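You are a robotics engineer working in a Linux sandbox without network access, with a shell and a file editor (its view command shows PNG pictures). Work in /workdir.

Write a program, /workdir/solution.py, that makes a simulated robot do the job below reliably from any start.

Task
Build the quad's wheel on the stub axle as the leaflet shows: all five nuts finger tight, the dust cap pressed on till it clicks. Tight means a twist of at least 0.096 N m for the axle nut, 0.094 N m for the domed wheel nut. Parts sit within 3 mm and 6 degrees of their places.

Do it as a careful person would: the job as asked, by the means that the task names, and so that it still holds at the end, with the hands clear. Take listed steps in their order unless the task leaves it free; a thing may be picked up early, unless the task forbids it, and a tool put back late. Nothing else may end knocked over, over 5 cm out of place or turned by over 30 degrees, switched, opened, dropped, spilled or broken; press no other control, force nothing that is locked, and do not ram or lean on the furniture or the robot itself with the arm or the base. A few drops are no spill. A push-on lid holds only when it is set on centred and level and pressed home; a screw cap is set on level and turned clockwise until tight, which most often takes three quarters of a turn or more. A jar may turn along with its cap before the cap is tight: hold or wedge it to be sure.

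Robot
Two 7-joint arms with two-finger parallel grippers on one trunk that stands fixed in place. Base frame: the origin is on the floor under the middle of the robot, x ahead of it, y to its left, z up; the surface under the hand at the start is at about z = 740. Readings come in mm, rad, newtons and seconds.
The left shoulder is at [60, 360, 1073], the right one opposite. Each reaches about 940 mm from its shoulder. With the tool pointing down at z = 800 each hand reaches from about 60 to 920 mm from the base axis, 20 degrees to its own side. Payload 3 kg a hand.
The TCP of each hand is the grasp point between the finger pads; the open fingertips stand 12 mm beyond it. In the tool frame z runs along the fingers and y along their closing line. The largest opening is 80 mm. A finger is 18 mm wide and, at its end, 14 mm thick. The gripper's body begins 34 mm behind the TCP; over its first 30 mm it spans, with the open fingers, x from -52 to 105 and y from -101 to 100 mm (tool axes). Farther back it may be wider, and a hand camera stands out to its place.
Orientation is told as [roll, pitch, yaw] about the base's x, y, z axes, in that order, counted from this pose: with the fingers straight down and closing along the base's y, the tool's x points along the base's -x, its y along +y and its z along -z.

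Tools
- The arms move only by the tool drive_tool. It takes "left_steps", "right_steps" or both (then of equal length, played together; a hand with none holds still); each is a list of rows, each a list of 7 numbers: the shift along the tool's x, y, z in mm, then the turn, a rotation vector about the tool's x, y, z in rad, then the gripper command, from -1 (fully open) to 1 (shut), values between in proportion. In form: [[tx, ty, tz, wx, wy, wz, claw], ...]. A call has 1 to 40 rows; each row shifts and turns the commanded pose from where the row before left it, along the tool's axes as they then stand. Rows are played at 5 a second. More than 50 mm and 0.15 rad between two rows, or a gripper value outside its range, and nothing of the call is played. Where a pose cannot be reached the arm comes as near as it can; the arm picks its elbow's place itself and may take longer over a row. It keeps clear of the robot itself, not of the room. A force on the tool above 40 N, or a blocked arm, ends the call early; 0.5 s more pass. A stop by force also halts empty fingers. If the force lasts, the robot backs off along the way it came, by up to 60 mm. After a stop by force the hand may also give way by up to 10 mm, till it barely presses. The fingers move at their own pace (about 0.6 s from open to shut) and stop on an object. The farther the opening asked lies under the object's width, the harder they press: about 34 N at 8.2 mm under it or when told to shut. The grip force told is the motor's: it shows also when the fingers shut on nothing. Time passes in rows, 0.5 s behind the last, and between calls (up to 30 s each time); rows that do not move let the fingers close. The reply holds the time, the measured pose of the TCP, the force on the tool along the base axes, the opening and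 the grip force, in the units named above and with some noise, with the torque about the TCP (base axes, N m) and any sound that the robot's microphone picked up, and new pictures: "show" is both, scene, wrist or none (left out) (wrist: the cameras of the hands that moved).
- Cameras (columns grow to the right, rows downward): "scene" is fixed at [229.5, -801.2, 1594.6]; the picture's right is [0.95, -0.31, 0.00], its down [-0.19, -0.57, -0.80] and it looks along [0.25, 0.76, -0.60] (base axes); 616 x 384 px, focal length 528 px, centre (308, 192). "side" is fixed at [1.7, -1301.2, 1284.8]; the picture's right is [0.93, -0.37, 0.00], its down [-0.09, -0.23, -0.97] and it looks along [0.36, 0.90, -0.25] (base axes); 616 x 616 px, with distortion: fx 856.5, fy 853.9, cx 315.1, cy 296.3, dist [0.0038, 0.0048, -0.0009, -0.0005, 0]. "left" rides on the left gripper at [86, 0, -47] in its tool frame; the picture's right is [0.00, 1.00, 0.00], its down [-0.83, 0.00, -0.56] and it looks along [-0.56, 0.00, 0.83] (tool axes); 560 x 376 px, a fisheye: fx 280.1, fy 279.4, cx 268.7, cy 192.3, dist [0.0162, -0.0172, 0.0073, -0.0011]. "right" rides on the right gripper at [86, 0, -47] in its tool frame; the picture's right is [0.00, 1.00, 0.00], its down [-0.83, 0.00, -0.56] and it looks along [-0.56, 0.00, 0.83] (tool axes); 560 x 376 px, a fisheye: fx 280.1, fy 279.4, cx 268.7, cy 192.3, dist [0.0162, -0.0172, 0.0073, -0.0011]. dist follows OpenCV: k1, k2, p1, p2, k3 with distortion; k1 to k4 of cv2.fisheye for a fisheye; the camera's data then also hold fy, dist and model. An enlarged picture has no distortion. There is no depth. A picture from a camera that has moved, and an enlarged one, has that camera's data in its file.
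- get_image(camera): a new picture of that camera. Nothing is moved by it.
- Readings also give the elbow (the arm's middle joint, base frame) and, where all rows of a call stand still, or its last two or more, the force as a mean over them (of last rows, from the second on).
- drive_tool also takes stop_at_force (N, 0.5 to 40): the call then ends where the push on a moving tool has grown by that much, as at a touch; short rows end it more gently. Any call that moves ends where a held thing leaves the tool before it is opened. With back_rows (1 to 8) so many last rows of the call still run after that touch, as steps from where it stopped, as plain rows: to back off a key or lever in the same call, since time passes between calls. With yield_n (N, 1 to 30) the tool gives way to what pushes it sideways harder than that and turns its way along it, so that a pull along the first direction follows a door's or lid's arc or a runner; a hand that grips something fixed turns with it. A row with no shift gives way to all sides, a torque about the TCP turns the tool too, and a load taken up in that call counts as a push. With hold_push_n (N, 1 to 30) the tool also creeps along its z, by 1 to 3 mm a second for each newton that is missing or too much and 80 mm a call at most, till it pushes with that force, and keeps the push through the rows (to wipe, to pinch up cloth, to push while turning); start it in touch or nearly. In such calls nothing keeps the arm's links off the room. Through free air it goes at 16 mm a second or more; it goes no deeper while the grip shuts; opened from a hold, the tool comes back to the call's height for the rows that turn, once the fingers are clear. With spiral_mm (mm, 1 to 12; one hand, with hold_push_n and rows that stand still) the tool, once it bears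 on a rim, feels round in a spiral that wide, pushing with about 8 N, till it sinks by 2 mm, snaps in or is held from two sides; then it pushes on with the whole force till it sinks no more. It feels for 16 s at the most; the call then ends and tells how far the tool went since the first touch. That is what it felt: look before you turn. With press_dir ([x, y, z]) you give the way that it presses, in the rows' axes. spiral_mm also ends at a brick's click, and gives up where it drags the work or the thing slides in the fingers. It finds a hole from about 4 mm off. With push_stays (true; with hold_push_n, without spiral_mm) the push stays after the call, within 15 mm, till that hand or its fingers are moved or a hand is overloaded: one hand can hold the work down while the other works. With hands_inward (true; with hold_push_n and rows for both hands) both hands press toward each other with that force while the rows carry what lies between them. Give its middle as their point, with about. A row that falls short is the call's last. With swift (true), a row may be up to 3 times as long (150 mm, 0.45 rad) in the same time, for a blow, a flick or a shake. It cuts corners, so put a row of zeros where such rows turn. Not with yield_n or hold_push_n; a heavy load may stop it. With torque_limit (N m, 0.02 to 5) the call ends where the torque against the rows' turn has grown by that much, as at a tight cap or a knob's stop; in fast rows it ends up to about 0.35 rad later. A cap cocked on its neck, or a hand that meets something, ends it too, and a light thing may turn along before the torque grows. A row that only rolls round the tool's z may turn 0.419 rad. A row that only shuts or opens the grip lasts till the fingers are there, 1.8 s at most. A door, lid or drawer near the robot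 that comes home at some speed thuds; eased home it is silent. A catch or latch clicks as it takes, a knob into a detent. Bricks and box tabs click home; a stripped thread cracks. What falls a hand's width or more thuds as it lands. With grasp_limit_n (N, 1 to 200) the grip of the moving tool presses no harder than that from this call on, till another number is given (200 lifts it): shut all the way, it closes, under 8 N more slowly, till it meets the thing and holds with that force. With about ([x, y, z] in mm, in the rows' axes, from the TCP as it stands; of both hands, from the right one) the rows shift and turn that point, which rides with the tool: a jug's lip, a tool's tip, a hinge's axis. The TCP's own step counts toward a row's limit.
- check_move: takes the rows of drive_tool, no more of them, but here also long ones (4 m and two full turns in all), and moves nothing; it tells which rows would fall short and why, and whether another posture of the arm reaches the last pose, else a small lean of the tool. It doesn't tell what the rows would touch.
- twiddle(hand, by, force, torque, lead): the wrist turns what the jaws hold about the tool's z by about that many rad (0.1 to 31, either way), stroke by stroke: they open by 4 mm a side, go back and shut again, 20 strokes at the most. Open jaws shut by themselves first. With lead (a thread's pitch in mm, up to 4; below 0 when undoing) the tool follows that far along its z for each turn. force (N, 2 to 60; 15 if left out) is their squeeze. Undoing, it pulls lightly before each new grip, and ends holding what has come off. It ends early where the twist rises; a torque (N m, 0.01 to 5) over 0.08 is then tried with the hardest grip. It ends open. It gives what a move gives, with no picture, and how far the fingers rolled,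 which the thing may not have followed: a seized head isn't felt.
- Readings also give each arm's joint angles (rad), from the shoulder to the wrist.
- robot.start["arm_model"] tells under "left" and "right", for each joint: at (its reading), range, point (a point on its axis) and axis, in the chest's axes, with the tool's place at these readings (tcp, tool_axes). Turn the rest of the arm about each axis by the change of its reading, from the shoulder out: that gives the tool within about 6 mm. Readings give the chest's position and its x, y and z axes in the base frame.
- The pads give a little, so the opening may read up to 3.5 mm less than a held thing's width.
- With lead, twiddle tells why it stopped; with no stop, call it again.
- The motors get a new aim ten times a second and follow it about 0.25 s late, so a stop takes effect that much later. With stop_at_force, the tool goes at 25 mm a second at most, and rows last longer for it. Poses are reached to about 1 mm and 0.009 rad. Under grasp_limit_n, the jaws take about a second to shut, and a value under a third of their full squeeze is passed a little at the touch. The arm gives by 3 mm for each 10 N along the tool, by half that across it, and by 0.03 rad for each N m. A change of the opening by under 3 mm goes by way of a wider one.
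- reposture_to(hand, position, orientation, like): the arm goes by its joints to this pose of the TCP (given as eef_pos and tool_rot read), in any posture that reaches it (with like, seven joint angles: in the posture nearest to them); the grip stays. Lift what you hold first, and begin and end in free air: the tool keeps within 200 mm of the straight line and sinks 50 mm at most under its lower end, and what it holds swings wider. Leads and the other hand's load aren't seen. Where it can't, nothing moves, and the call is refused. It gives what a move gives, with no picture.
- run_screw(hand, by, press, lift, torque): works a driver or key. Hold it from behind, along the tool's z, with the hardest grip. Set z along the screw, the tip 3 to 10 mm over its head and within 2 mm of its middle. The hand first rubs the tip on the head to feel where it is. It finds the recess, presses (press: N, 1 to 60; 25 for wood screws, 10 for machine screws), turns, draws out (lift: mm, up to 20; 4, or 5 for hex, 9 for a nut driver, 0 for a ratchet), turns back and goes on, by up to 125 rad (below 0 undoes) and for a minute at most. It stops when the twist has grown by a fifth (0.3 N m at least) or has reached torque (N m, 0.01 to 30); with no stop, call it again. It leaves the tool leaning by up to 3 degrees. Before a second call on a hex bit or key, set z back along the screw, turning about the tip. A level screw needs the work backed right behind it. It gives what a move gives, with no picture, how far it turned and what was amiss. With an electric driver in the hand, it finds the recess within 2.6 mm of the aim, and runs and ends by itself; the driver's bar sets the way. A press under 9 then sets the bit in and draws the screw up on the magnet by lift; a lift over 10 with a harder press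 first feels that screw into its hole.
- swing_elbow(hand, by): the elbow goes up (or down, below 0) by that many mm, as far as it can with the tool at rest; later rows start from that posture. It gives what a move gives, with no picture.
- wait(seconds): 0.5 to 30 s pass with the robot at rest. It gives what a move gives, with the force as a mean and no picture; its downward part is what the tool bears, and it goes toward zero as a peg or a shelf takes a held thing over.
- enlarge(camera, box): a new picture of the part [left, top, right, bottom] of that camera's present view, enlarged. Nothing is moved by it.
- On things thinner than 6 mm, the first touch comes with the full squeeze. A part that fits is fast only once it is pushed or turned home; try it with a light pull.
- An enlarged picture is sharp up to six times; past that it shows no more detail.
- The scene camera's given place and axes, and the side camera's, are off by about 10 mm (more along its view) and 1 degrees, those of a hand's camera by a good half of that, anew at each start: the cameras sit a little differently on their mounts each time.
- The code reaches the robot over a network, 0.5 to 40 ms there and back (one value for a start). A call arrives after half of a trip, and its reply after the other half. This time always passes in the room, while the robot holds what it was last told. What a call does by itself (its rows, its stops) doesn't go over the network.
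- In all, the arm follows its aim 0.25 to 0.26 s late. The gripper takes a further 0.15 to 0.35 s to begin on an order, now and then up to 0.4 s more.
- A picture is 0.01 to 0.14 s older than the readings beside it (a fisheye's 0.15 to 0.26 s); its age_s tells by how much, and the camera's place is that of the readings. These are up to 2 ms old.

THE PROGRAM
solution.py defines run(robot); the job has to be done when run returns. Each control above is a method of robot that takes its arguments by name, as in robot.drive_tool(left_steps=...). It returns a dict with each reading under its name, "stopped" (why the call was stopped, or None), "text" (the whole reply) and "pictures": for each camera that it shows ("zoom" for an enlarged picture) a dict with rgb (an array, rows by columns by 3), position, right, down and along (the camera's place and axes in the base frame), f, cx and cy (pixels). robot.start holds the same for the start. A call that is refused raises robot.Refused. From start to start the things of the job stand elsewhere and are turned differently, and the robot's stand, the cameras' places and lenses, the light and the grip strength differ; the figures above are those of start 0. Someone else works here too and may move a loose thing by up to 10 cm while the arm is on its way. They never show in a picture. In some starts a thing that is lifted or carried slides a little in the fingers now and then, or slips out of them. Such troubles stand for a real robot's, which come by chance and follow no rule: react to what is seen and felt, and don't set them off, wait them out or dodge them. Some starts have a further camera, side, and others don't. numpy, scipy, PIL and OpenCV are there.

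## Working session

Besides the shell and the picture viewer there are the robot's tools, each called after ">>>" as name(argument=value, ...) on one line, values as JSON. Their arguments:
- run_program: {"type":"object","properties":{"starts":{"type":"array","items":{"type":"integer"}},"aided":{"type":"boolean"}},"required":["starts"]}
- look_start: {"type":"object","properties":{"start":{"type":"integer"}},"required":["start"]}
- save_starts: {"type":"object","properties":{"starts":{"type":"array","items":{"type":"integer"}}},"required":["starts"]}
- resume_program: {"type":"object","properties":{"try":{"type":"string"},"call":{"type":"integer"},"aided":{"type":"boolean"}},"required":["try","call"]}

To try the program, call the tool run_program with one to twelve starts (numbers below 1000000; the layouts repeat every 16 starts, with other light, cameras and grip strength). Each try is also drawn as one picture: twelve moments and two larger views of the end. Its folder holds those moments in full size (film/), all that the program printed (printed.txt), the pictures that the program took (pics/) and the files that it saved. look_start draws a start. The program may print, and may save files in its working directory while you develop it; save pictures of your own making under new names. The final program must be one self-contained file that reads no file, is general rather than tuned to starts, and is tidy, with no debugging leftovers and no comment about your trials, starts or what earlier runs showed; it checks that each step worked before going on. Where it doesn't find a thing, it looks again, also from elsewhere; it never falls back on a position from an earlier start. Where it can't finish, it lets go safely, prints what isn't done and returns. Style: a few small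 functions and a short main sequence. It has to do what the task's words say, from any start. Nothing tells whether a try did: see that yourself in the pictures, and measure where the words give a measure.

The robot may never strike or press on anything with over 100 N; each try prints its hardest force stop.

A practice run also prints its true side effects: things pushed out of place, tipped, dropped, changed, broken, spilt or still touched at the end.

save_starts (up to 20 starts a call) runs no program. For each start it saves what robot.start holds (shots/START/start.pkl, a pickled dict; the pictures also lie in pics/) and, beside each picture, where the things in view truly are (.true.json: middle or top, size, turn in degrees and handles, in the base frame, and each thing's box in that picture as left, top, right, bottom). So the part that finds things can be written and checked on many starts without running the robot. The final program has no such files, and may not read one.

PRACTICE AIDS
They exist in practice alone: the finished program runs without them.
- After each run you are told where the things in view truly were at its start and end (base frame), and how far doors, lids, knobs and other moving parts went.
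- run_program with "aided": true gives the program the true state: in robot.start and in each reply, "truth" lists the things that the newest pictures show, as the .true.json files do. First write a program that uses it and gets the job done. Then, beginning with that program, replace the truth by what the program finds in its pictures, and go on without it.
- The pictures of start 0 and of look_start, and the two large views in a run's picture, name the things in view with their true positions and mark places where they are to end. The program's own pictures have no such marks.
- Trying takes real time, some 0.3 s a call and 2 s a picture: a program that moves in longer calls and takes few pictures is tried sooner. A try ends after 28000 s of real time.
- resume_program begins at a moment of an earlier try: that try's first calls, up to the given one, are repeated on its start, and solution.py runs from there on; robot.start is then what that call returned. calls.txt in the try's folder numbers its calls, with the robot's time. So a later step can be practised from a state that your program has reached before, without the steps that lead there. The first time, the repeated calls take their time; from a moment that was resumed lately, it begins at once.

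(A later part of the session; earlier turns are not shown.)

```bash
cd /workdir; ls runs/037_start107 runs/037_start107/pics | head -30; ls runs/037_start107/pics | wc -l; ls runs/037_start107/pics | tail -32 | tr '\n' ' '; tail -90 runs/037_start107/calls.txt | tr '\n' ';' | cut -c1-3000; grep -h "held wheel hub" runs/0*/notes.txt | cut -c1-150
```

```text
runs/037_start107:
calls.txt
film
film.png
pics
printed.txt
solution.py

runs/037_start107/pics:
000_left.json
000_left.png
000_right.json
000_right.png
000_scene.json
000_scene.png
000_side.json
000_side.png
005_zoom.json
005_zoom.png
008_zoom.json
008_zoom.png
012_zoom.json
012_zoom.png
015_zoom.json
015_zoom.png
019_zoom.json
019_zoom.png
022_zoom.json
022_zoom.png
026_zoom.json
216
555_zoom.json 555_zoom.png 556_zoom.json 556_zoom.png 559_zoom.json 559_zoom.png 560_zoom.json 560_zoom.png 563_zoom.json 563_zoom.png 564_zoom.json 564_zoom.png 568_zoom.json 568_zoom.png 569_zoom.json 569_zoom.png 572_zoom.json 572_zoom.png 573_zoom.json 573_zoom.png 576_zoom.json 576_zoom.png 577_zoom.json 577_zoom.png 581_zoom.json 581_zoom.png 583_zoom.json 583_zoom.png 585_zoom.json 585_zoom.png 587_zoom.json 587_zoom.png 479 705.7 s drive_tool;480 706.6 s drive_tool;481 709.9 s drive_tool;482 713.2 s drive_tool;483 714.1 s drive_tool;484 715.1 s drive_tool;485 717.1 s drive_tool;486 718.8 s drive_tool;487 720.3 s drive_tool;488 720.3 s enlarge;489 722.1 s drive_tool;490 722.1 s enlarge;491 726.8 s drive_tool;492 726.8 s enlarge;493 728.5 s drive_tool;494 728.5 s enlarge;495 745.1 s drive_tool;496 746.6 s drive_tool;497 748.2 s reposture_to;498 753.3 s reposture_to;499 754.2 s drive_tool;500 754.2 s enlarge;501 754.3 s enlarge;502 756.2 s reposture_to;503 757.8 s drive_tool;504 757.8 s enlarge;505 757.9 s enlarge;506 759.1 s reposture_to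;507 760.0 s drive_tool;508 760.0 s enlarge;509 760.1 s enlarge;510 761.4 s reposture_to;511 762.4 s drive_tool;512 762.4 s enlarge;513 762.4 s enlarge;514 763.9 s reposture_to;515 764.8 s drive_tool;516 764.8 s enlarge;517 764.9 s enlarge;518 766.3 s reposture_to;519 767.2 s drive_tool;520 767.3 s enlarge;521 767.3 s enlarge;522 768.5 s reposture_to;523 769.4 s drive_tool;524 769.4 s enlarge;525 769.4 s enlarge;526 770.9 s reposture_to;527 771.8 s drive_tool;528 771.8 s enlarge;529 771.9 s enlarge;530 776.6 s reposture_to;531 808.5 s drive_tool;532 808.5 s enlarge;533 810.3 s drive_tool;534 810.3 s enlarge;535 814.4 s drive_tool;536 814.4 s enlarge;537 816.2 s drive_tool;538 816.2 s enlarge;539 833.6 s drive_tool;540 835.0 s drive_tool;541 835.9 s drive_tool;542 836.8 s drive_tool;543 837.7 s drive_tool;544 838.6 s drive_tool;545 839.5 s drive_tool;546 840.4 s drive_tool;547 841.3 s drive_tool;548 842.2 s drive_tool;549 844.2 s drive_tool;550 844.9 s drive_tool;551 847.0 s drive_tool;552 847.9 s drive_tool;553 849.2 s drive_tool;554 850.5 s drive_tool;555 851.6 s drive_tool;556 853.0 s drive_tool;557 854.0 s drive_tool;558 855.5 s drive_tool;559 856.5 s drive_tool;560 857.9 s drive_tool;561 858.9 s drive_tool;562 860.3 s drive_tool;563 861.3 s drive_tool;564 862.8 s drive_tool;565 863.7 s drive_tool;566 865.1 s drive_tool;567 866.1 s drive_tool;568 867.5 s drive_tool;
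359 held wheel hub [ 0.14  0.53 -0.  ] 0.01 0.77 w 40.4 [('heel hub', [638.0, 244.0], 86.0, 45.0, 0)]
344 held wheel hub [ 0.25 -0.1  -0.  ] 0.0 0.79 w 40.6 [('heel hub', [638.0, 244.0], 87.0, -63.0, 1)]
355 held wheel hub [ 1.08  0.2  -0.  ] 0.0 0.81 w 40.6 [538.95 244.91 104.6 ] []
542 held wheel hub [ 0.27  0.07 -0.  ] 0.01 0.81 w 40.5 [538.77 245.63 104.2 ] []
449 held wheel hub [ 0.31 -0.08  0.  ] 0.0 0.84 w 40.4 [589.35 295.38 104.1 ] []
684 held wheel hub [ 0.48 -0.25 -0.  ] -0.01 0.87 w 40.4 [688.4  196.63 105.9 ] [([688.0, 197.0], 106.0, 0)]
283 held wheel hub [ 0.46  0.03 -0.  ] -0.01 0.76 w 40.4 [637.14 245.09 105.  ] [([637.0, 245.0], 105.0, 0)]
290 held wheel hub [-0.02 -0.06  0.  ] 0.02 0.79 w 40.4 [688.25 244.65 104.5 ] [([688.0, 244.0], 105.0, 0)]
316 held wheel hub [ 0.19  0.12 -0.  ] -0.02 0.67 w 40.4 [737.78 244.77 104.8 ] [([738.0, 245.0], 105.0, 0)]
368 held wheel hub [ 0.14 -0.28 -0.  ] 0.01 0.72 w 40.8 [688.94 194.83 104.5 ] [([689.0, 195.0], 105.0, 0)]
305 held wheel hub [0.25 0.1  0.  ] -0.0 0.88 w 40.5 [737.38 246.18 104.9 ] [([738.0, 246.0], 104.0, 0)]
391 held wheel hub [-0.07  0.04 -0.  ] -0.0 0.69 w 40.4 [687.58 194.98 105.3 ] [([688.0, 195.0], 105.0, 0)]
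409 held wheel hub [ 0.53 -0.14  0.  ] -0.0 0.75 w 40.5 [738.01 245.45 105.3 ] [([739.0, 245.0], 105.0, 1)]
```

View /workdir/runs/037_start103/film.png

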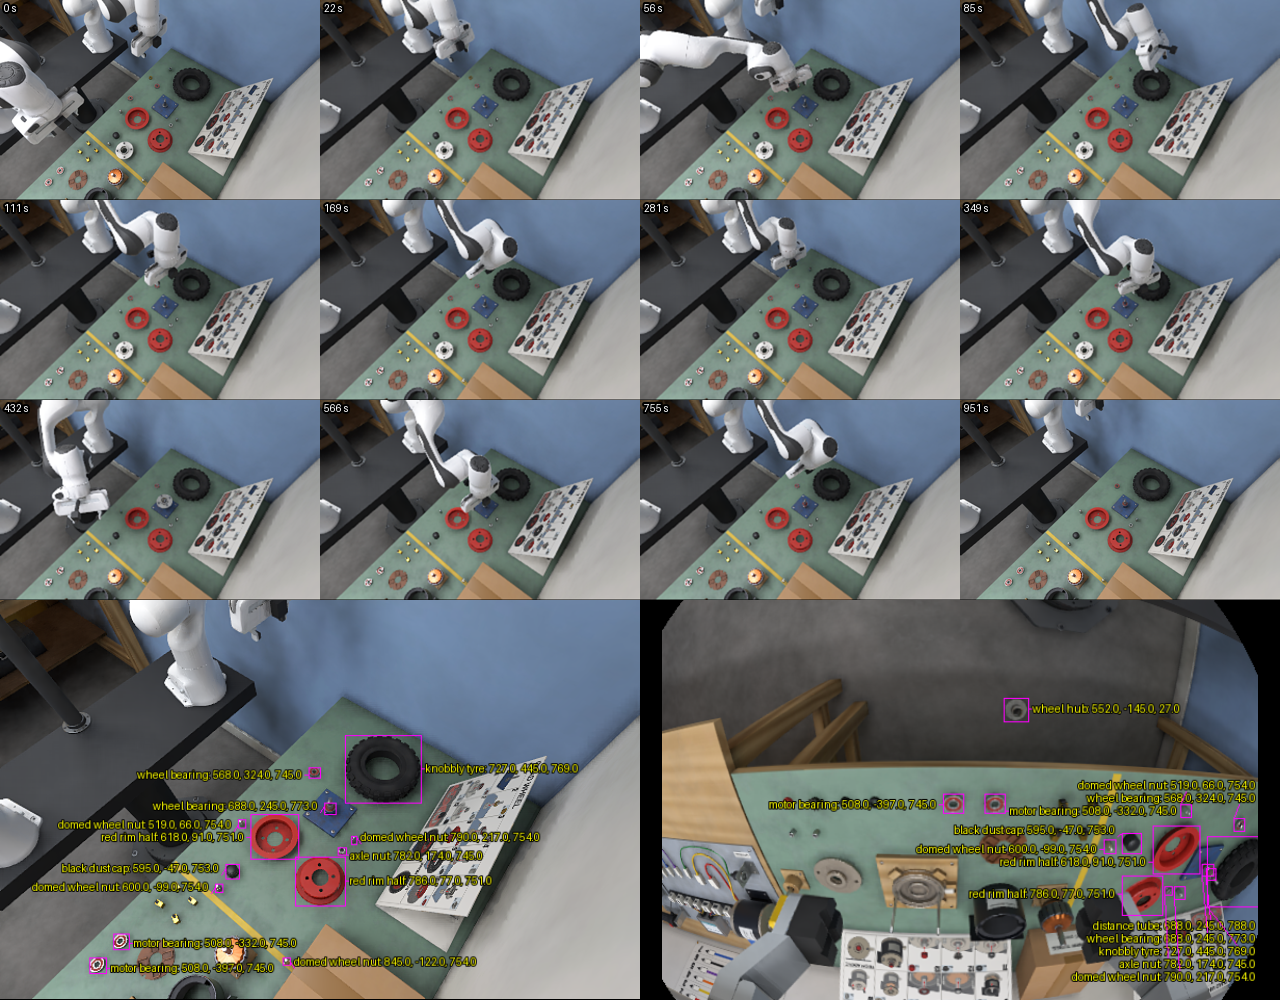

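```bash
cd /workdir; ls; ls src; wc -l src/*.py solution.py; ls -d */ | head -80
```

```text
mk.sh
mkfinal.sh
my
pics
runs
shots
solution.py
src
src_022
src_025
src_026
src_028
src_029
src_037
start0
a_core.py
c_plate.py
d_parts.py
e_bench.py
f_work.py
g_build.py
   241 src/a_core.py
   118 src/c_plate.py
   278 src/d_parts.py
   270 src/e_bench.py
   253 src/f_work.py
   308 src/g_build.py
  1436 solution.py
  2904 total
my/
pics/
runs/
shots/
src/
src_022/
src_025/
src_026/
src_028/
src_029/
src_037/
start0/
```

```bash
cd /workdir; cat src/a_core.py src/c_plate.py
```

```text
"""Builds the quad's wheel on its stub axle, guided by the wrist cameras and the force readings.

Lengths are in mm, angles in rad, forces in N. Places are in the base frame.
"""
from contextlib import suppress
from dataclasses import dataclass, replace
from functools import lru_cache

import cv2
import numpy as np
from scipy import ndimage, signal
from scipy.optimize import least_squares
from scipy.spatial.transform import Rotation

TURN = 2 * np.pi
UP = np.array([0.0, 0.0, 1.0])
DOWN = np.diag([-1.0, 1.0, -1.0])               # tool axes with the fingers straight down
UPPER_ARM, FOREARM = 326.6, 392.8
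TIP = 12.0                                      # the fingertips beyond the TCP
LENS = np.array([86.0, 0.0, -47.0])             # the wrist camera's place, in tool axes
LENS_AXES = np.array([[0, 1, 0], [-0.8265, 0, -0.5629], [-0.5629, 0, 0.8265]]).T
LENS_PITCH = 0.598                              # the angle between its view and the fingers


class Trouble(Exception):
    """A step did not work."""


def rot(vector):
    return cv2.Rodrigues(np.array(vector, float))[0]


def heading(angle):
    return np.array([np.cos(angle), np.sin(angle), 0.0])


def attitude(yaw, lean=(0, 0, 0)):
    """Tool axes for a turn about the vertical and then a lean (a level rotation vector)."""
    return rot(lean) @ rot(yaw * UP) @ DOWN


def lean_to(direction, angle):
    """The lean that swings the fingertips by `angle` toward the compass `direction`."""
    return angle * np.cross(heading(direction), UP)


def nearest(angle, to, period):
    return to + (angle - to + period / 2) % period - period / 2


def apart(a, b):
    return float(np.hypot(a[0] - b[0], a[1] - b[1]))


# ---------------------------------------------------------------- pictures and hands

class View:
    """An enlarged wrist picture with the pose it was taken from."""

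    def __init__(self, picture, hand):
        self.rgb, self.f = picture["rgb"], picture["f"]
        self.centre = np.array([picture["cx"], picture["cy"]])
        axes = np.array([picture["right"], picture["down"], picture["along"]]).T
        self.R = Rotation.from_matrix(axes @ LENS_AXES.T).as_matrix()
        self.tcp, self.width, self.error = hand.tcp, hand.width, hand.error
        self.table_shade, self.axle = hand.table_shade, None    # the axle is noted where it can hide a part
        self.soft = cv2.GaussianBlur(self.rgb.astype(np.float32), (0, 0), 1.0)
        self.log = cv2.GaussianBlur(np.log(self.rgb.astype(np.float32) + 25), (0, 0), 0.8)

    def pose(self):
        """The lens's place and axes, corrected by the calibrated mounting error."""
        R = rot([*self.error[6:] / 1000, 0]) @ self.R
        return self.tcp + R @ (LENS + self.error[:3]), R @ LENS_AXES @ rot(self.error[3:6] / 1000)

    def project(self, points):
        place, axes = self.pose()
        seen = (points - place) @ axes
        return self.centre + self.f * seen[..., :2] / np.maximum(seen[..., 2:], 1e-3)

    def holds(self, points):
        return (abs(self.project(points) - np.array(self.rgb.shape[1::-1]) / 2) < len(self.rgb) / 2 - 3).all(-1)

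    def sample(self, image, points, outside=0):
        """The values of `image` at a two-dimensional array of points in the room."""
        pixel = np.clip(self.project(points), -9, 9999).astype(np.float32)
        return cv2.remap(image, pixel[..., 0], pixel[..., 1], cv2.INTER_LINEAR, borderValue=[outside] * 4)


class Hand:
    def __init__(self, robot, side):
        self.robot, self.side, self.sign = robot, side, 1 if side == "left" else -1
        self.shoulder = np.add(robot.start["chest position"], robot.start["arm_model"][side]["point"][0])
        self.error = np.zeros(8)                # camera shift and turn, tilt of the pose readings
        self.table_shade = None                 # the table's colour in this hand's camera
        self.home = np.array([360.0, 420.0, 1090.0] if side == "left" else [330.0, -400.0, 1090.0])
        self.claw, self.load, self.heard = -1.0, None, ""
        self.read(robot.start)

    def read(self, reply):
        self.tcp = np.array(reply[self.side + "_eef_pos"], float)
        self.R = Rotation.from_euler("xyz", reply[self.side + "_tool_rot"]).as_matrix() @ DOWN
        self.force = np.array(reply[self.side + "_ft_force"])
        self.twist = reply[self.side + "_wrist_torque"][2]      # what resists a clockwise turn, in N m
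        self.width, self.joints = reply[self.side + "_width"], np.array(reply[self.side + "_joint angles"])
        self.heard += str(reply.get("heard", ""))
        swing = np.cross(-UP, self.R[:, 2])
        self.lean = swing / np.sinc(np.arccos(min(1.0, -self.R[2, 2])) / np.pi)
        level = rot(-self.lean) @ self.R @ DOWN
        wrist = self.bearing(self.tcp) + self.sign * self.joints[6]
        self.yaw = nearest(np.arctan2(level[1, 0], level[0, 0]), wrist, TURN)
        return reply

    def bearing(self, place):
        return np.arctan2(place[1] - self.shoulder[1], place[0] - self.shoulder[0])

    def flip_way(self, place):
        """The direction in which the fingers can lean far over at a place: outward if it is far off, else inward."""
        return self.bearing(place) + np.pi * (apart(place, self.shoulder) < 680)

    def wrist(self, tcp, lean):
        """The wrist joint's place from the shoulder."""
        along = attitude(0, lean)[:, 2]
        flange = tcp - 207 * along - self.shoulder
        inward = (flange[:2] @ along[:2]) * along - flange * [1, 1, 0]
        return flange + 88 * inward / np.linalg.norm(inward)

    def reaches(self, tcp, yaw=None, lean=(0, 0, 0), spare=8):
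        """Whether a pose keeps the joints off their ends; at an end the arm would swing its elbow out."""
        if not 250 < np.linalg.norm(self.wrist(tcp, lean)) < UPPER_ARM + FOREARM - spare:
            return False
        *_, pitch, roll = self.posture(tcp, self.bearing(tcp) if yaw is None else yaw, lean, 0)
        return pitch > -0.38 and -3.4 < roll < 1.8

    def posture(self, tcp, yaw, lean, tuck):
        """Joint angles for a pose, with the elbow upright or tucked in by `tuck`."""
        wrist, bearing = self.wrist(tcp, lean), self.bearing(tcp)
        bend = np.arccos(min(1, (wrist @ wrist - UPPER_ARM ** 2 - FOREARM ** 2) / (2 * UPPER_ARM * FOREARM)))
        upper = np.arctan2(wrist @ heading(bearing), wrist[2]) - np.angle(UPPER_ARM + FOREARM * np.exp(1j * bend))
        last = np.pi - np.dot(lean, lean_to(bearing, 1)) - upper - bend - 0.212
        upright = [-self.sign * bearing, upper - 0.255, 0, bend + 0.467, 0, last, self.sign * (yaw - bearing)]
        return upright + tuck * np.array([1, 0, -1, 0, 0.7, 0, -0.5])

    def drive(self, rows, **options):
        """Plays the rows; tells whether they were stopped."""
        for first in range(0, len(rows), 40):
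            steps = [[*map(float, row), self.claw] for row in rows[first:first + 40]]
            stopped = self.read(self.robot.drive_tool(**{self.side + "_steps": steps}, **options))["stopped"]
            if self.load:
                self.load.place = self.tcp
                if abs(self.width - self.load.width) > 3:
                    name, self.load = self.load.kind.name, None
                    raise Trouble(f"the {name} slipped out of the fingers")
            if stopped:
                return True
        return False

    def move(self, tcp, yaw=None, lean=(0, 0, 0), step=40, rest=1, **options):
        """Goes straight to a pose; tells whether it was stopped."""
        start = np.r_[self.tcp, self.yaw, self.lean]
        way = np.r_[tcp, self.yaw if yaw is None else yaw, lean] - start
        count = int(max(np.linalg.norm(way[:3]) / step, (abs(way[3]) + np.linalg.norm(way[4:])) / 0.14)) + 1
        rows, R = [], self.R
        for done in range(1, count + 1):
            pose = start + way * done / count
            after = attitude(pose[3], pose[4:])
            rows.append([*R.T @ way[:3] / count, *Rotation.from_matrix(R.T @ after).as_rotvec()])
            R = after
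        return self.drive(rows + [[0] * 6] * rest, **options)

    def go(self, tcp, yaw=None, lean=(0, 0, 0), step=40, rest=1):
        """A move through free air. A fast one may outrun the joints, so it is tried again more slowly."""
        for pace in (step, step / 3):
            if not self.move(tcp, yaw, lean, pace, rest):
                return
            if np.linalg.norm(self.force) > 15:
                break
        raise Trouble(f"the {self.side} arm was stopped on its way")

    def rise(self, z, step=30):
        if z > self.tcp[2] + 2:
            self.go([*self.tcp[:2], z], lean=self.lean, step=step, rest=0)

    def lower(self, tcp, force, lean=(0, 0, 0), step=4):
        """Goes down to a place in short stages that keep it in line; tells whether a touch ended it."""
        yaw = self.yaw
        return any(self.move([*(self.tcp[:2] + tcp[:2]) / 2, z], yaw, lean, step, rest=0, stop_at_force=force)
                   for z in np.arange(tcp[2], self.tcp[2] - 1, 14)[::-1])

    def roll(self, yaw, **options):
        """Rolls the upright hand quickly to a yaw; tells whether it was stopped."""
        count = int(abs(self.yaw - yaw) / 0.41) + 1
        return self.drive([[0, 0, 0, 0, 0, (self.yaw - yaw) / count]] * count, **options)

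    def trim(self, tcp, yaw=None, lean=(0, 0, 0), within=0.45):
        """Nudges the hand until the readings show it at the pose."""
        yaw = self.yaw if yaw is None else yaw
        for _ in range(8):
            miss = tcp - self.tcp
            if max(np.hypot(*miss[:2]), abs(miss[2])) < within and abs(yaw - self.yaw) < 0.012:
                break
            self.move(self.tcp + 0.65 * miss, yaw, lean)

    def grip(self, width):
        self.claw, self.load = float(np.clip(1 - width / 40, -1, 1)), None
        self.drive([[0] * 6] * 2)

    def swing(self, tcp, yaw, lean=(0, 0, 0), tuck=0.0):
        """Moves the empty hand on high by its joints, which keeps the elbow from straying toward the wall."""
        angles = Rotation.from_matrix(attitude(yaw, lean) @ DOWN).as_euler("xyz")
        try:
            reply = self.robot.reposture_to(hand=self.side, position=tcp.tolist(), orientation=angles.tolist(),
                                            like=self.posture(tcp, yaw, lean, tuck).tolist())
        except self.robot.Refused as refusal:
            NOTES.append(f"REFUSED {refusal} {tcp} {yaw} {lean}")  # dev
            return self.go(tcp, yaw, lean, step=25)
        if self.read(reply)["stopped"]:
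            raise Trouble(f"the {self.side} arm was stopped on its way")

    def look(self, place, radius):
        """An enlarged picture of the surroundings of a place."""
        seen = ((place - self.tcp) @ self.R - LENS - self.error[:3]) @ LENS_AXES
        off = np.hypot(seen[0], seen[1])
        middle = (269, 192) + 280 * np.arctan2(off, seen[2]) * seen[:2] / max(off, 1e-6)
        half = int(np.clip(280 * np.arctan2(radius, np.linalg.norm(seen)), 45, 188))
        left, top = np.clip(middle - half, 0, (560 - 2 * half, 376 - 2 * half)).astype(int).tolist()
        reply = self.robot.enlarge(camera=self.side, box=[left, top, left + 2 * half, top + 2 * half])
        return View(reply["pictures"]["zoom"], self)

    def camera_pose(self, place, distance, turn, tilt):
        """The pose that looks at a place, turned from the arm's bearing and leaning outward by `tilt`."""
        yaw, lean = self.bearing(place) + self.sign * turn, lean_to(self.bearing(place), tilt)
        return place - attitude(yaw, lean) @ (LENS + distance * LENS_AXES[:, 2]), yaw, lean

    def point_camera(self, place, distance, turn=0.0, tilt=0.0):
        """Goes to that pose if it is in reach; tells whether it is."""
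        pose = self.camera_pose(place, distance, turn, tilt)
        if self.reaches(*pose, spare=15):
            self.swing(*pose)
            self.drive([[0] * 6] * 2)
        return self.reaches(*pose, spare=15)


# ---------------------------------------------------------------- the axle's plate, and calibration on it

TABLE = 740.0                                   # the table's height, roughly
PLATE_TOP, SCREW_TOP, AXLE_TIP = 10.0, 13.3, 84.3       # heights above the table
CALIBRATION_POSES = [                           # distance, turn from the arm's bearing, lean outward
    (220, 1.4, 0.3), (230, 0.7, -0.45), (400, 0.5, 0.2), (215, 0, 0), (380, 0, 0.25), (400, -0.5, 0.2),
    (230, -1.5, -0.3), (300, -2.2, 0.2), (220, -3.1, 0.5)]


def level_grid(middle, half, step):
    """Points of a level square round `middle`; rows run along x."""
    offsets = np.arange(-half, half + step / 2, step)
    x, y = np.meshgrid(offsets, offsets, indexing="ij")
    return middle + np.stack([x, y, 0 * x], -1)


def find_plate(hand, table):
    """Roughly where the blue square plate is: x, y, the table's height and its turn."""
    for x, y in ((620, 250), (520, 100), (720, 100), (520, 350)):
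        middle = np.array([x, y, table + 12.0])
        hand.point_camera(middle, 340, 0, -0.4)
        grid = level_grid(middle, 300, 2)
        view = hand.look(middle, 400)
        red, green, blue = np.moveaxis(view.sample(view.log, grid), -1, 0)
        mask = ndimage.binary_opening((blue > green + 0.08) & (blue > red + 0.15), iterations=2)
        blobs, count = ndimage.label(ndimage.binary_fill_holes(mask))
        for blob in range(1, count + 1):
            centre, sides, turn = cv2.minAreaRect(grid[blobs == blob][:, :2].astype(np.float32))
            if 98 < min(sides) and max(sides) < 124 and 4 * np.sum(blobs == blob) > 0.6 * np.prod(sides):
                return np.array([*centre, table, np.radians(turn)])
    raise Trouble("the axle's plate was not found")


def plate_screws(plate):
    corners = [heading(plate[3] + np.pi / 4 + k * np.pi / 2) for k in range(4)]
    return plate[:3] + SCREW_TOP * UP + 44 * np.sqrt(2) * np.array(corners)


def screw_pixel(view, screw, turn, search):
    """Where the picture shows the cross of a screw head near `screw`, and how well it matches."""
    step = 0.2
    along, across, _ = np.moveaxis(abs(level_grid(np.zeros(3), 3, step) @ rot(turn * UP)), -1, 0)
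    slots = (np.minimum(along, across) < 0.5) & (np.maximum(along, across) < 2.6)
    cross = cv2.GaussianBlur(1 - slots.astype(np.float32), (0, 0), 1.2)
    patch = view.sample(view.rgb, level_grid(screw, search + 3, step)).astype(np.float32).sum(2)
    match = cv2.matchTemplate(patch, cross, cv2.TM_CCOEFF_NORMED)
    i, j = np.add(np.unravel_index(match[1:-1, 1:-1].argmax(), match[1:-1, 1:-1].shape), 1)
    peak = np.array([i + summit(*match[i - 1:i + 2, j]), j + summit(*match[i, j - 1:j + 2])])
    return view.project(screw + [*(peak * step - search), 0]), match[i, j]


def summit(before, top, after):
    """The offset of a parabola's peak from the middle one of three samples."""
    return np.clip(0.5 * (before - after) / (before - 2 * top + after - 1e-9), -1, 1)


def table_shade(views):
    pixels = np.log(np.vstack([view.soft[::8, ::8].reshape(-1, 3) for view in views]) + 5)
    return np.median(pixels[2 * pixels[:, 1] > pixels[:, 0] + pixels[:, 2] + 0.2], 0)


def look_at_plate(hand, plate):
    """Pictures of the plate from many sides."""
    middle = plate[:3] + 30 * UP
    views = [hand.look(middle, 95) for pose in CALIBRATION_POSES if hand.point_camera(middle, *pose)]
    hand.table_shade = table_shade(views)
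    return views


def calibrate(hand, views, plate, free=()):
    """Fits the camera's mounting error and the plate's `free` numbers to its screws; returns the plate's place."""
    start, free = np.r_[hand.error, plate], [*range(8), *(8 + i for i in free)]
    spread, fitted = np.array([6, 6, 6, 9, 9, 9, 2, 2, 10, 10, 10, 0.1])[free], start.copy()

    def misses(change):
        fitted[free] = start[free] + change * spread
        screws = plate_screws(fitted[8:])
        for view in views:
            view.error = fitted[:8]
        return np.concatenate([view.project(screws[k]) - pixel for view, k, pixel in seen] + [0.4 * change])

    change, seen = np.zeros(len(free)), []
    for search in (20, 8, 3):
        found = [(view, k, *screw_pixel(view, screw, fitted[11], search))
                 for view in views for k, screw in enumerate(plate_screws(fitted[8:]))]
        seen = [(view, k, pixel) for view, k, pixel, match in found if match > 0.55]
        change = least_squares(misses, change, loss="cauchy", f_scale=search / 4).x
    close = np.sum(abs(misses(change)[:-len(free)]) < 1.5) / 2
    NOTES.append(f"CAL {hand.side} {fitted} {len(views)} {len(seen)} {close} {misses(change)[:-12].std():.2f}")  # dev
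    if close < 7:
        raise Trouble(f"the {hand.side} camera could not be calibrated")
    hand.error = fitted[:8]
    return fitted[8:]


def feel_table(hand, plate):
    """The table's height, from a touch on the axle's tip."""
    tip = plate[:3] + (AXLE_TIP + TIP) * UP
    hand.grip(0)
    hand.swing(tip + 70 * UP, hand.bearing(tip))
    hand.go(tip + 7 * UP, step=20)
    if not hand.lower(tip - 7 * UP, 3, step=0.7):
        raise Trouble("the axle was not felt where it was seen")
    height = hand.tcp[2] - TIP - AXLE_TIP
    NOTES.append(f"TOUCH {height:.2f} {hand.force}")  # dev
    hand.rise(tip[2] + 80)
    return height


def locate_plate(hand):
    """The plate's place and turn; the hand's camera is calibrated on the way."""
    plate = find_plate(hand, TABLE)
    views = look_at_plate(hand, plate)
    plate = calibrate(hand, views, plate, free=(0, 1, 2, 3))
    plate[2] = feel_table(hand, plate)
    return calibrate(hand, views, plate, free=(0, 1, 3))
```

```bash
cd /workdir; cat src/d_parts.py
```

```text
# ---------------------------------------------------------------- the parts and how they look

STUD_CIRCLE = 33.0


def ring(radius, z, count=40, at=(0, 0), facing=0):
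    """Edge points as rows of place, tangent and the side from which they show (zero: from all sides)."""
    angle = np.linspace(0, TURN, count, endpoint=False)
    cos, sin, zero = np.cos(angle), np.sin(angle), 0 * angle
    return np.stack([at[0] + radius * cos, at[1] + radius * sin, zero + z, -sin, cos, zero,
                     facing * cos, facing * sin, zero], 1)


def four_rings(radius, z):
    return np.vstack([ring(radius, z, 16, STUD_CIRCLE * heading(k * np.pi / 2)) for k in range(4)])


def hexagon(across, z, facing=0):
    flats = np.repeat(ring(across / 2, z, 6, facing=facing), 7, axis=0)
    flats[:, :3] += flats[:, 3:6] * np.tile(np.linspace(-0.24, 0.24, 7) * across, 6)[:, None]
    return flats


def sides(start, end, x=0):
    """A straight edge between two points given as y and z, and its mirror image."""
    ys, zs = np.linspace(start, end, round(apart(start, end)) + 2)[1:-1].T
    return np.array([(x, side * y, z, 0, side * (end[0] - start[0]), end[1] - start[1], 0, 0, 0)
                     for y, z in zip(ys, zs) for side in (-1, 1)])


@dataclass(eq=False)
class Kind:
    name: str
    count: int
    radius: float
    height: float
    edges: list
    colour: tuple                               # its name, and the radius and height where it shows
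    width: float                                # the opening at which the fingers meet it
    tips: float                                 # the fingertips above its underside when it is held
    period: float = 0.0                         # the turn after which it looks the same (0: round)
    inside: bool = False                        # held by spreading the fingers in its bore
    becomes: "Kind" = None                      # of a fallen part: what a quarter turn makes of it

    def upright(self):
        return self.becomes.upright() if self.becomes else self

    def rings(self):
        return [edges for edges in self.edges if np.ptp(np.hypot(*edges[:, :2].T)) < 2]


def on_its_side(kind, height, period, edges):
    """A part that lies with its underside toward y; the edges are given as if it stood."""
    edges = (np.vstack(edges).reshape(-1, 3)[:, [1, 2, 0]] * (1, -1, 1)).reshape(-1, 9)
    edges[:, :3] += (0, kind.height / 2, height / 2)
    return Kind(kind.name, kind.count, np.hypot(kind.height, height) / 2, height, [edges], (kind.colour[0], 3, height),
                2 * kind.radius, max(2, height / 2 - 6), period, becomes=kind)


COLLAR = Kind("brass collar", 1, 11, 8, [ring(11, 7.4), ring(6.4, 7.4), ring(11, 0.1, facing=1)],
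              ("brass", 8.7, 8), 22, 1.5)
BEARING = Kind("wheel bearing", 2, 16, 10,
               [ring(13.45, 9.75), ring(8.9, 9.75), ring(15.9, 9.7), ring(15.8, 0.2, facing=1)],
               ("red", 11.2, 9.8), 32, 5)
TUBE = Kind("distance tube", 1, 9, 20, [ring(8.95, 19.6), ring(6.45, 19.6), ring(8.9, 0.3, facing=1)],
            ("steel", 7.7, 20), 18, 6)
HUB = Kind("wheel hub", 1, 43, 53, [ring(42.7, 35, 60), ring(16.3, 44.5), ring(20.8, 44.5), four_rings(3, 53.1)],
           ("steel", 39, 35), 42, 36.5, np.pi / 2)
AXLE_NUT = Kind("axle nut", 1, 10.5, 10, [hexagon(17, 10), ring(5.33, 10), ring(10.45, 1.8, facing=1)],
                ("steel", 7, 10), 17, 5.5, np.pi / 3)
LOWER_RIM = Kind("lower rim half", 1, 64, 22,
                 [ring(21.45, 22.2), ring(50.8, 20.7, facing=1), four_rings(4.65, 22.2), ring(63.8, 0.2, facing=1)],
                 ("red", 43, 22), 14, 17.5, np.pi / 2, True)
TYRE = Kind("tyre", 1, 109, 58, [ring(51.7, 45.4, 80), ring(51.7, 11.4, 80, facing=-1)],
            ("black", 80, 56), 75, 33, 0, True)
UPPER_RIM = Kind("upper rim half", 1, 64, 22, [ring(64, 22, 60), ring(49.45, 22), ring(21.2, 1), four_rings(4.5, 1.5)],
                 ("red", 57, 22), 68, 6, np.pi / 2, True)
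DOMED_NUT = Kind("domed nut", 4, 7.5, 28, [ring(3, 28, 24), hexagon(13, 22, 1), hexagon(13, 0, 1)],
                 ("steel", 2, 28), 13, 16, np.pi / 3)
CAP = Kind("dust cap", 1, 16, 26, [ring(15.9, 21), ring(15.9, 0.3, facing=1)],
           ("black", 13, 24), 32, 12)
KINDS = [TYRE, LOWER_RIM, UPPER_RIM, HUB, BEARING, CAP, COLLAR, AXLE_NUT, TUBE, DOMED_NUT]
NUTS = [AXLE_NUT, DOMED_NUT]

LYING_TUBE = on_its_side(TUBE, 18, np.pi, [ring(9, 0.2, facing=1), ring(9, 19.8, facing=1), sides((9, 0), (9, 20))])
LYING_NUT = on_its_side(DOMED_NUT, 13, TURN, [
    hexagon(13, 0, 1), hexagon(13, 22, 1), sides((7.5, 0), (7.5, 22)), sides((3.75, 0), (3.75, 22), 6.5),
    sides((6.2, 23), (4.9, 26.2)), sides((4.9, 26.2), (2, 28.4))])
LYING_CAP = on_its_side(CAP, 32, TURN, [ring(15.9, 0.3, facing=1), sides((15.9, 0), (15.9, 21)),
                                        sides((14, 23), (4, 26))])
UPTURNED_CAP = replace(CAP, edges=[ring(15.9, 25.8), ring(12.9, 25.8), ring(15.9, 5, facing=1)], becomes=LYING_CAP)
STANDING, LYING = KINDS + [UPTURNED_CAP], [LYING_TUBE, LYING_NUT, LYING_CAP]


def axes_of(pose):
    """A part's axes. Its pose is the middle of its underside, its turn, and two numbers of a lean."""
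    return rot([pose[4], pose[5], 0]) @ rot(pose[3] * UP)


def placed(edges, pose):
    """Places, tangents and facings of edge points."""
    R = axes_of(pose)
    return pose[:3] + edges[:, :3] @ R.T, edges[:, 3:6] @ R.T, edges[:, 6:] @ R.T


def showing(view, edges, pose):
    """Those edge points that face the camera and are not behind a finger or the axle."""
    places, _, facings = placed(edges, pose)
    rays = view.pose()[0] - places
    rays /= np.linalg.norm(rays, axis=1)[:, None]
    faces = (np.sum(facings * rays, 1) > 0.15) | ~facings.any(1)
    sight = places[:, None] + np.arange(0, 60.0)[:, None] * rays[:, None]
    x, y, z = np.moveaxis((sight - view.tcp) @ view.R, -1, 0)
    depth = abs(y) - view.width / 2
    hidden = (abs(x) < 10) & (z < TIP + 1) & (depth > -0.5) & (depth < 15 + 0.6 * np.clip(-z - 5, 0, 20))
    if view.axle is not None:
        x, y, z = np.moveaxis(sight - view.axle, -1, 0)
        hidden |= (np.hypot(x, y) < 5.2) & (z < AXLE_TIP)
    return edges[faces & ~hidden.any(1)]


def nearby_edges(view, places, tangents, reach):
    """For each point the strongest edge within `reach` pixels: its pixel, its normal, and whether there is one."""
    pixels = view.project(places)
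    normals = (view.project(places + 0.1 * tangents) - pixels)[:, ::-1] * (1, -1)
    normals /= np.linalg.norm(normals, axis=1)[:, None] + 1e-12
    offsets = np.arange(-reach - 1, reach + 1.01, 0.5)
    line = np.clip(pixels[:, None] + offsets[:, None] * normals[:, None], -9, 9999).astype(np.float32)
    profile = cv2.remap(view.log, line[..., 0], line[..., 1], cv2.INTER_LINEAR, borderMode=cv2.BORDER_REPLICATE)
    slope = np.linalg.norm(profile[:, 2:] - profile[:, :-2], axis=2)
    best, row = slope[:, 1:-1].argmax(1) + 1, np.arange(len(pixels))
    before, top, after = slope[row, best - 1], slope[row, best], slope[row, best + 1]
    found = (top >= np.maximum(before, after)) & (top > 0.03) & view.holds(places)
    return pixels + (offsets[best + 1] + 0.5 * summit(before, top, after))[:, None] * normals, normals, found


def edge_misses(view, kind, pose, free, reach):
    """Pixels from the part's edges to the picture's, their slopes by the `free` numbers, and the edges sought."""
    edges = showing(view, np.vstack(kind.edges), pose)
    span = max(1.5, round(reach * view.f / np.linalg.norm(pose[:3] - view.pose()[0])))
    if len(edges) < 10:
        return np.zeros(0), np.zeros((0, len(free))), 10
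    pixels, normals, found = nearby_edges(view, *placed(edges, pose)[:2], span)
    now, *nudged = [np.sum((view.project(placed(edges, pose + nudge)[0]) - pixels) * normals, 1)[found] / span
                    for nudge in [0, *1e-3 * np.eye(6)[free]]]
    return now, (nudged - now).T * 1e3, len(edges)


def fit(views, kind, pose, free=(0, 1, 3), reach=2.0):
    """Adjusts the `free` numbers of a pose to the pictures' edges; returns it with the share of edges found."""
    pose, free = np.array(pose, float), [i for i in free if i != 3 or kind.period]
    for span in (reach, reach / 2, 0.6, 0.4, 0.3):
        misses, slopes, sought = zip(*(edge_misses(view, kind, pose, free, span) for view in views))
        misses, slopes, change = np.concatenate(misses), np.vstack(slopes), np.zeros(len(free))
        for _ in range(8):
            weighted = slopes.T / (1 + (4 * (misses + slopes @ change)) ** 2)
            change = -np.linalg.solve(weighted @ slopes + 0.003 * np.eye(len(free)), weighted @ misses)
        pose[free] += change
    return pose, len(misses) / sum(sought)


def colours(view, points):
    """For each colour, at which of a two-dimensional array of points the picture shows it."""
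    seen = view.sample(view.soft, points)
    shade = np.log(seen + 5) - view.table_shade
    red, green, blue = np.moveaxis(shade, -1, 0)
    bright = shade.mean(-1)
    found = dict(table=np.linalg.norm(shade - bright[..., None], axis=-1) < 0.085, red=red - green > 0.6,
                 brass=(green - blue > 0.2) & (red - green < 0.6) & (red > green),
                 tape=(green - blue > 0.35) & (red - green < 0.5), plate=blue - green > 0.3)
    found["black"] = (bright < -0.45) & ~(found["table"] | found["red"] | found["brass"])
    found["steel"] = ~(found["red"] | found["brass"])
    found["brass"] |= (seen[..., :2].min(-1) > 235) & ~found["table"]      # a glint has no colour
    return {name: where & view.holds(points) for name, where in found.items()}


def colour_share(view, kind, place):
    """How much of the part's colour shows where it should, if the part is at this place."""
    colour, radius, z = kind.colour
    return colours(view, place + ring(radius, z)[None, :, :3])[colour].mean()


def stands_alone(view, kind, place):
    """Whether the part's colour shows at a place, with bare table or plate round it."""
    around = colours(view, place + ring(kind.radius + 10, 0)[None, :, :3])
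    return colour_share(view, kind, place) > 0.55 and np.mean(around["table"] | around["tape"] | around["plate"]) > 0.3


def is_hollow(view, place):
    """Whether the cap at this place shows its dark inside within a lighter rim."""
    rim, inside = (view.sample(view.log, place + ring(radius, CAP.height)[None, :, :3]).mean() for radius in (14.4, 11))
    return rim - inside > 0.27


def edge_field(image):
    """An image's edges as complex numbers: up to 1 in size, with twice their normal's angle."""
    field = np.sum((cv2.Scharr(image, -1, 0, 1) + 1j * cv2.Scharr(image, -1, 1, 0)) ** 2, 2) / 32 ** 2
    return field / (abs(field) + 0.04 ** 2)


def ring_scores(view, kind, grid, step):
    """How well the picture's edges run like the rings of the part, if it stands at each point of a grid."""
    x, y, _ = np.moveaxis(level_grid(np.zeros(3), (kind.radius // step + 2) * step, step), -1, 0)
    scores = []
    for edges in kind.rings():
        if edges[0, 2] > kind.height / 2:
            band = np.exp(-((np.hypot(x, y) - np.hypot(*edges[:, :2].T).mean()) / step) ** 2)
            kernel = band / band.sum() * np.exp(-2j * np.arctan2(y, x))
            field = edge_field(view.sample(view.log, grid + edges[0, 2] * UP))
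            scores.append(signal.fftconvolve(field, kernel, "same").real)
    return np.mean(scores, 0)


def outline_scores(view, kind, grid, step, turns):
    """How well they run like the edges of the part, if it lies at each point of the grid; a map for each turn."""
    edges = np.array([edge for edge in kind.edges[0] if edge[2] > 0.4 * kind.height])
    heights, level = np.unique(np.round(edges[:, 2] / 2) * 2, return_inverse=True)
    fields = np.array([ndimage.gaussian_filter(edge_field(view.sample(view.log, grid + z * UP)), 0.6)
                       for z in heights], "complex64")
    seen = colours(view, grid + kind.height * UP)
    solid = seen[kind.colour[0]] & ~seen["table"] & ~seen["plate"]
    lit = ndimage.uniform_filter(1.0 * (solid & (seen["black"] == (kind is LYING_CAP))), 4)     # no mere shadow
    i, j = np.nonzero(ndimage.binary_erosion(solid, iterations=2))
    scores = np.zeros((len(turns), *grid.shape[:2]))
    for score, turn in zip(scores, turns):
        places, tangents, _ = placed(edges, np.array([0, 0, 0, turn, 0, 0]))
        di, dj, _ = np.round(places / step).astype(int).T
        wanted = -np.exp(-2j * np.arctan2(tangents[:, 1], tangents[:, 0])).astype("complex64")
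        cells = (i * len(grid) + j)[:, None] + (level * len(grid) + di) * len(grid) + dj
        crown = np.round((kind.becomes.height / 2 - 3.5) * heading(turn - np.pi / 2) / step) @ (len(grid), 1, 0)
        score[i, j] = (0.85 * (fields.take(cells, mode="wrap") @ wanted).real / len(edges)
                       + 0.15 * lit.take(i * len(grid) + j + int(crown), mode="wrap"))
    return scores


def best_fit(views, kind, place, lean=(0, 0), **options):
    """The best fit near a place, over all turns of the part."""
    turns = np.arange(0, kind.period, 2.5 / min(kind.radius, STUD_CIRCLE)) if kind.period else [0]
    return max((fit(views, kind, [*place, turn, *lean], **options) for turn in turns), key=lambda found: found[1])


def sightings(view, kind, middle, half):
    """Poses and scores of what looks like this kind of part, resting within `half` of `middle` and at its height."""
    step, turns, found = max(0.8, kind.radius / 50), np.arange(0, kind.period, np.pi / 24), []
    grid = level_grid(middle, half + kind.radius + 2 * step, step)
    maps = outline_scores(view, kind, grid, step, turns) if kind in LYING else ring_scores(view, kind, grid, step)[None]
    score = maps.max(0)
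    peaks = (score == ndimage.maximum_filter(score, 7)) & (score > 0.25) & (abs(grid - middle).max(2) <= half)
    for i, j in np.argwhere(peaks)[np.argsort(-score[peaks])]:
        if all(apart(grid[i, j], pose) > kind.radius / 2 for pose, _ in found) and stands_alone(view, kind, grid[i, j]):
            pose, share = (fit([view], kind, [*grid[i, j], turns[maps[:, i, j].argmax()], 0, 0], reach=1.5)
                           if kind in LYING else best_fit([view], kind, grid[i, j], reach=1.5))
            found.append((pose, (score[i, j] + 2 * share) / 3))
            DBG.append((score[i, j], share))  # dev
            if len(found) > 2 * kind.count + 2:
                break
    return found


def leaning_sighting(views, kind, middle):
    """The best pose and its score for a large part that is tipped, or propped up on other things, near a place."""
    rings, shifts = replace(kind, edges=kind.rings(), period=0), level_grid(middle, 70, 3.5).reshape(-1, 1, 3) - middle
    leans = [lean for lean in level_grid(np.zeros(3), 1, 0.125).reshape(-1, 3) if np.hypot(*lean[:2]) < 1.02]
    poses = [np.r_[middle + z * UP - rot(lean)[:, 2] * kind.height / 2, 0, lean[:2]]
             for z in range(20, 125, 12) for lean in leans]
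    scores = np.zeros((len(poses), len(shifts)))
    for view in views:
        field = ndimage.gaussian_filter(edge_field(view.log), 1.5 * view.f / np.linalg.norm(middle - view.pose()[0]))
        field = np.dstack([field.real, field.imag]).astype(np.float32)
        for score, pose in zip(scores, poses):
            places, tangents, _ = placed(showing(view, np.vstack(rings.edges)[::4], pose), pose)
            wanted = -np.exp(-2j * np.arctan2(*(view.project(places + tangents) - view.project(places)).T))
            score += (view.sample(field, places + shifts).view("complex64")[..., 0] @ wanted).real
    guesses = [poses[k] + np.r_[shifts[scores[k].argmax(), 0], 0, 0, 0] for k in np.argsort(-scores.max(1))[:40]]
    pose, _ = max((fit(views, rings, guess, range(6), 4) for guess in guesses), key=lambda found: found[1])
    return best_fit(views, kind, pose[:3], pose[4:], free=range(6))
DBG = []  # dev
```

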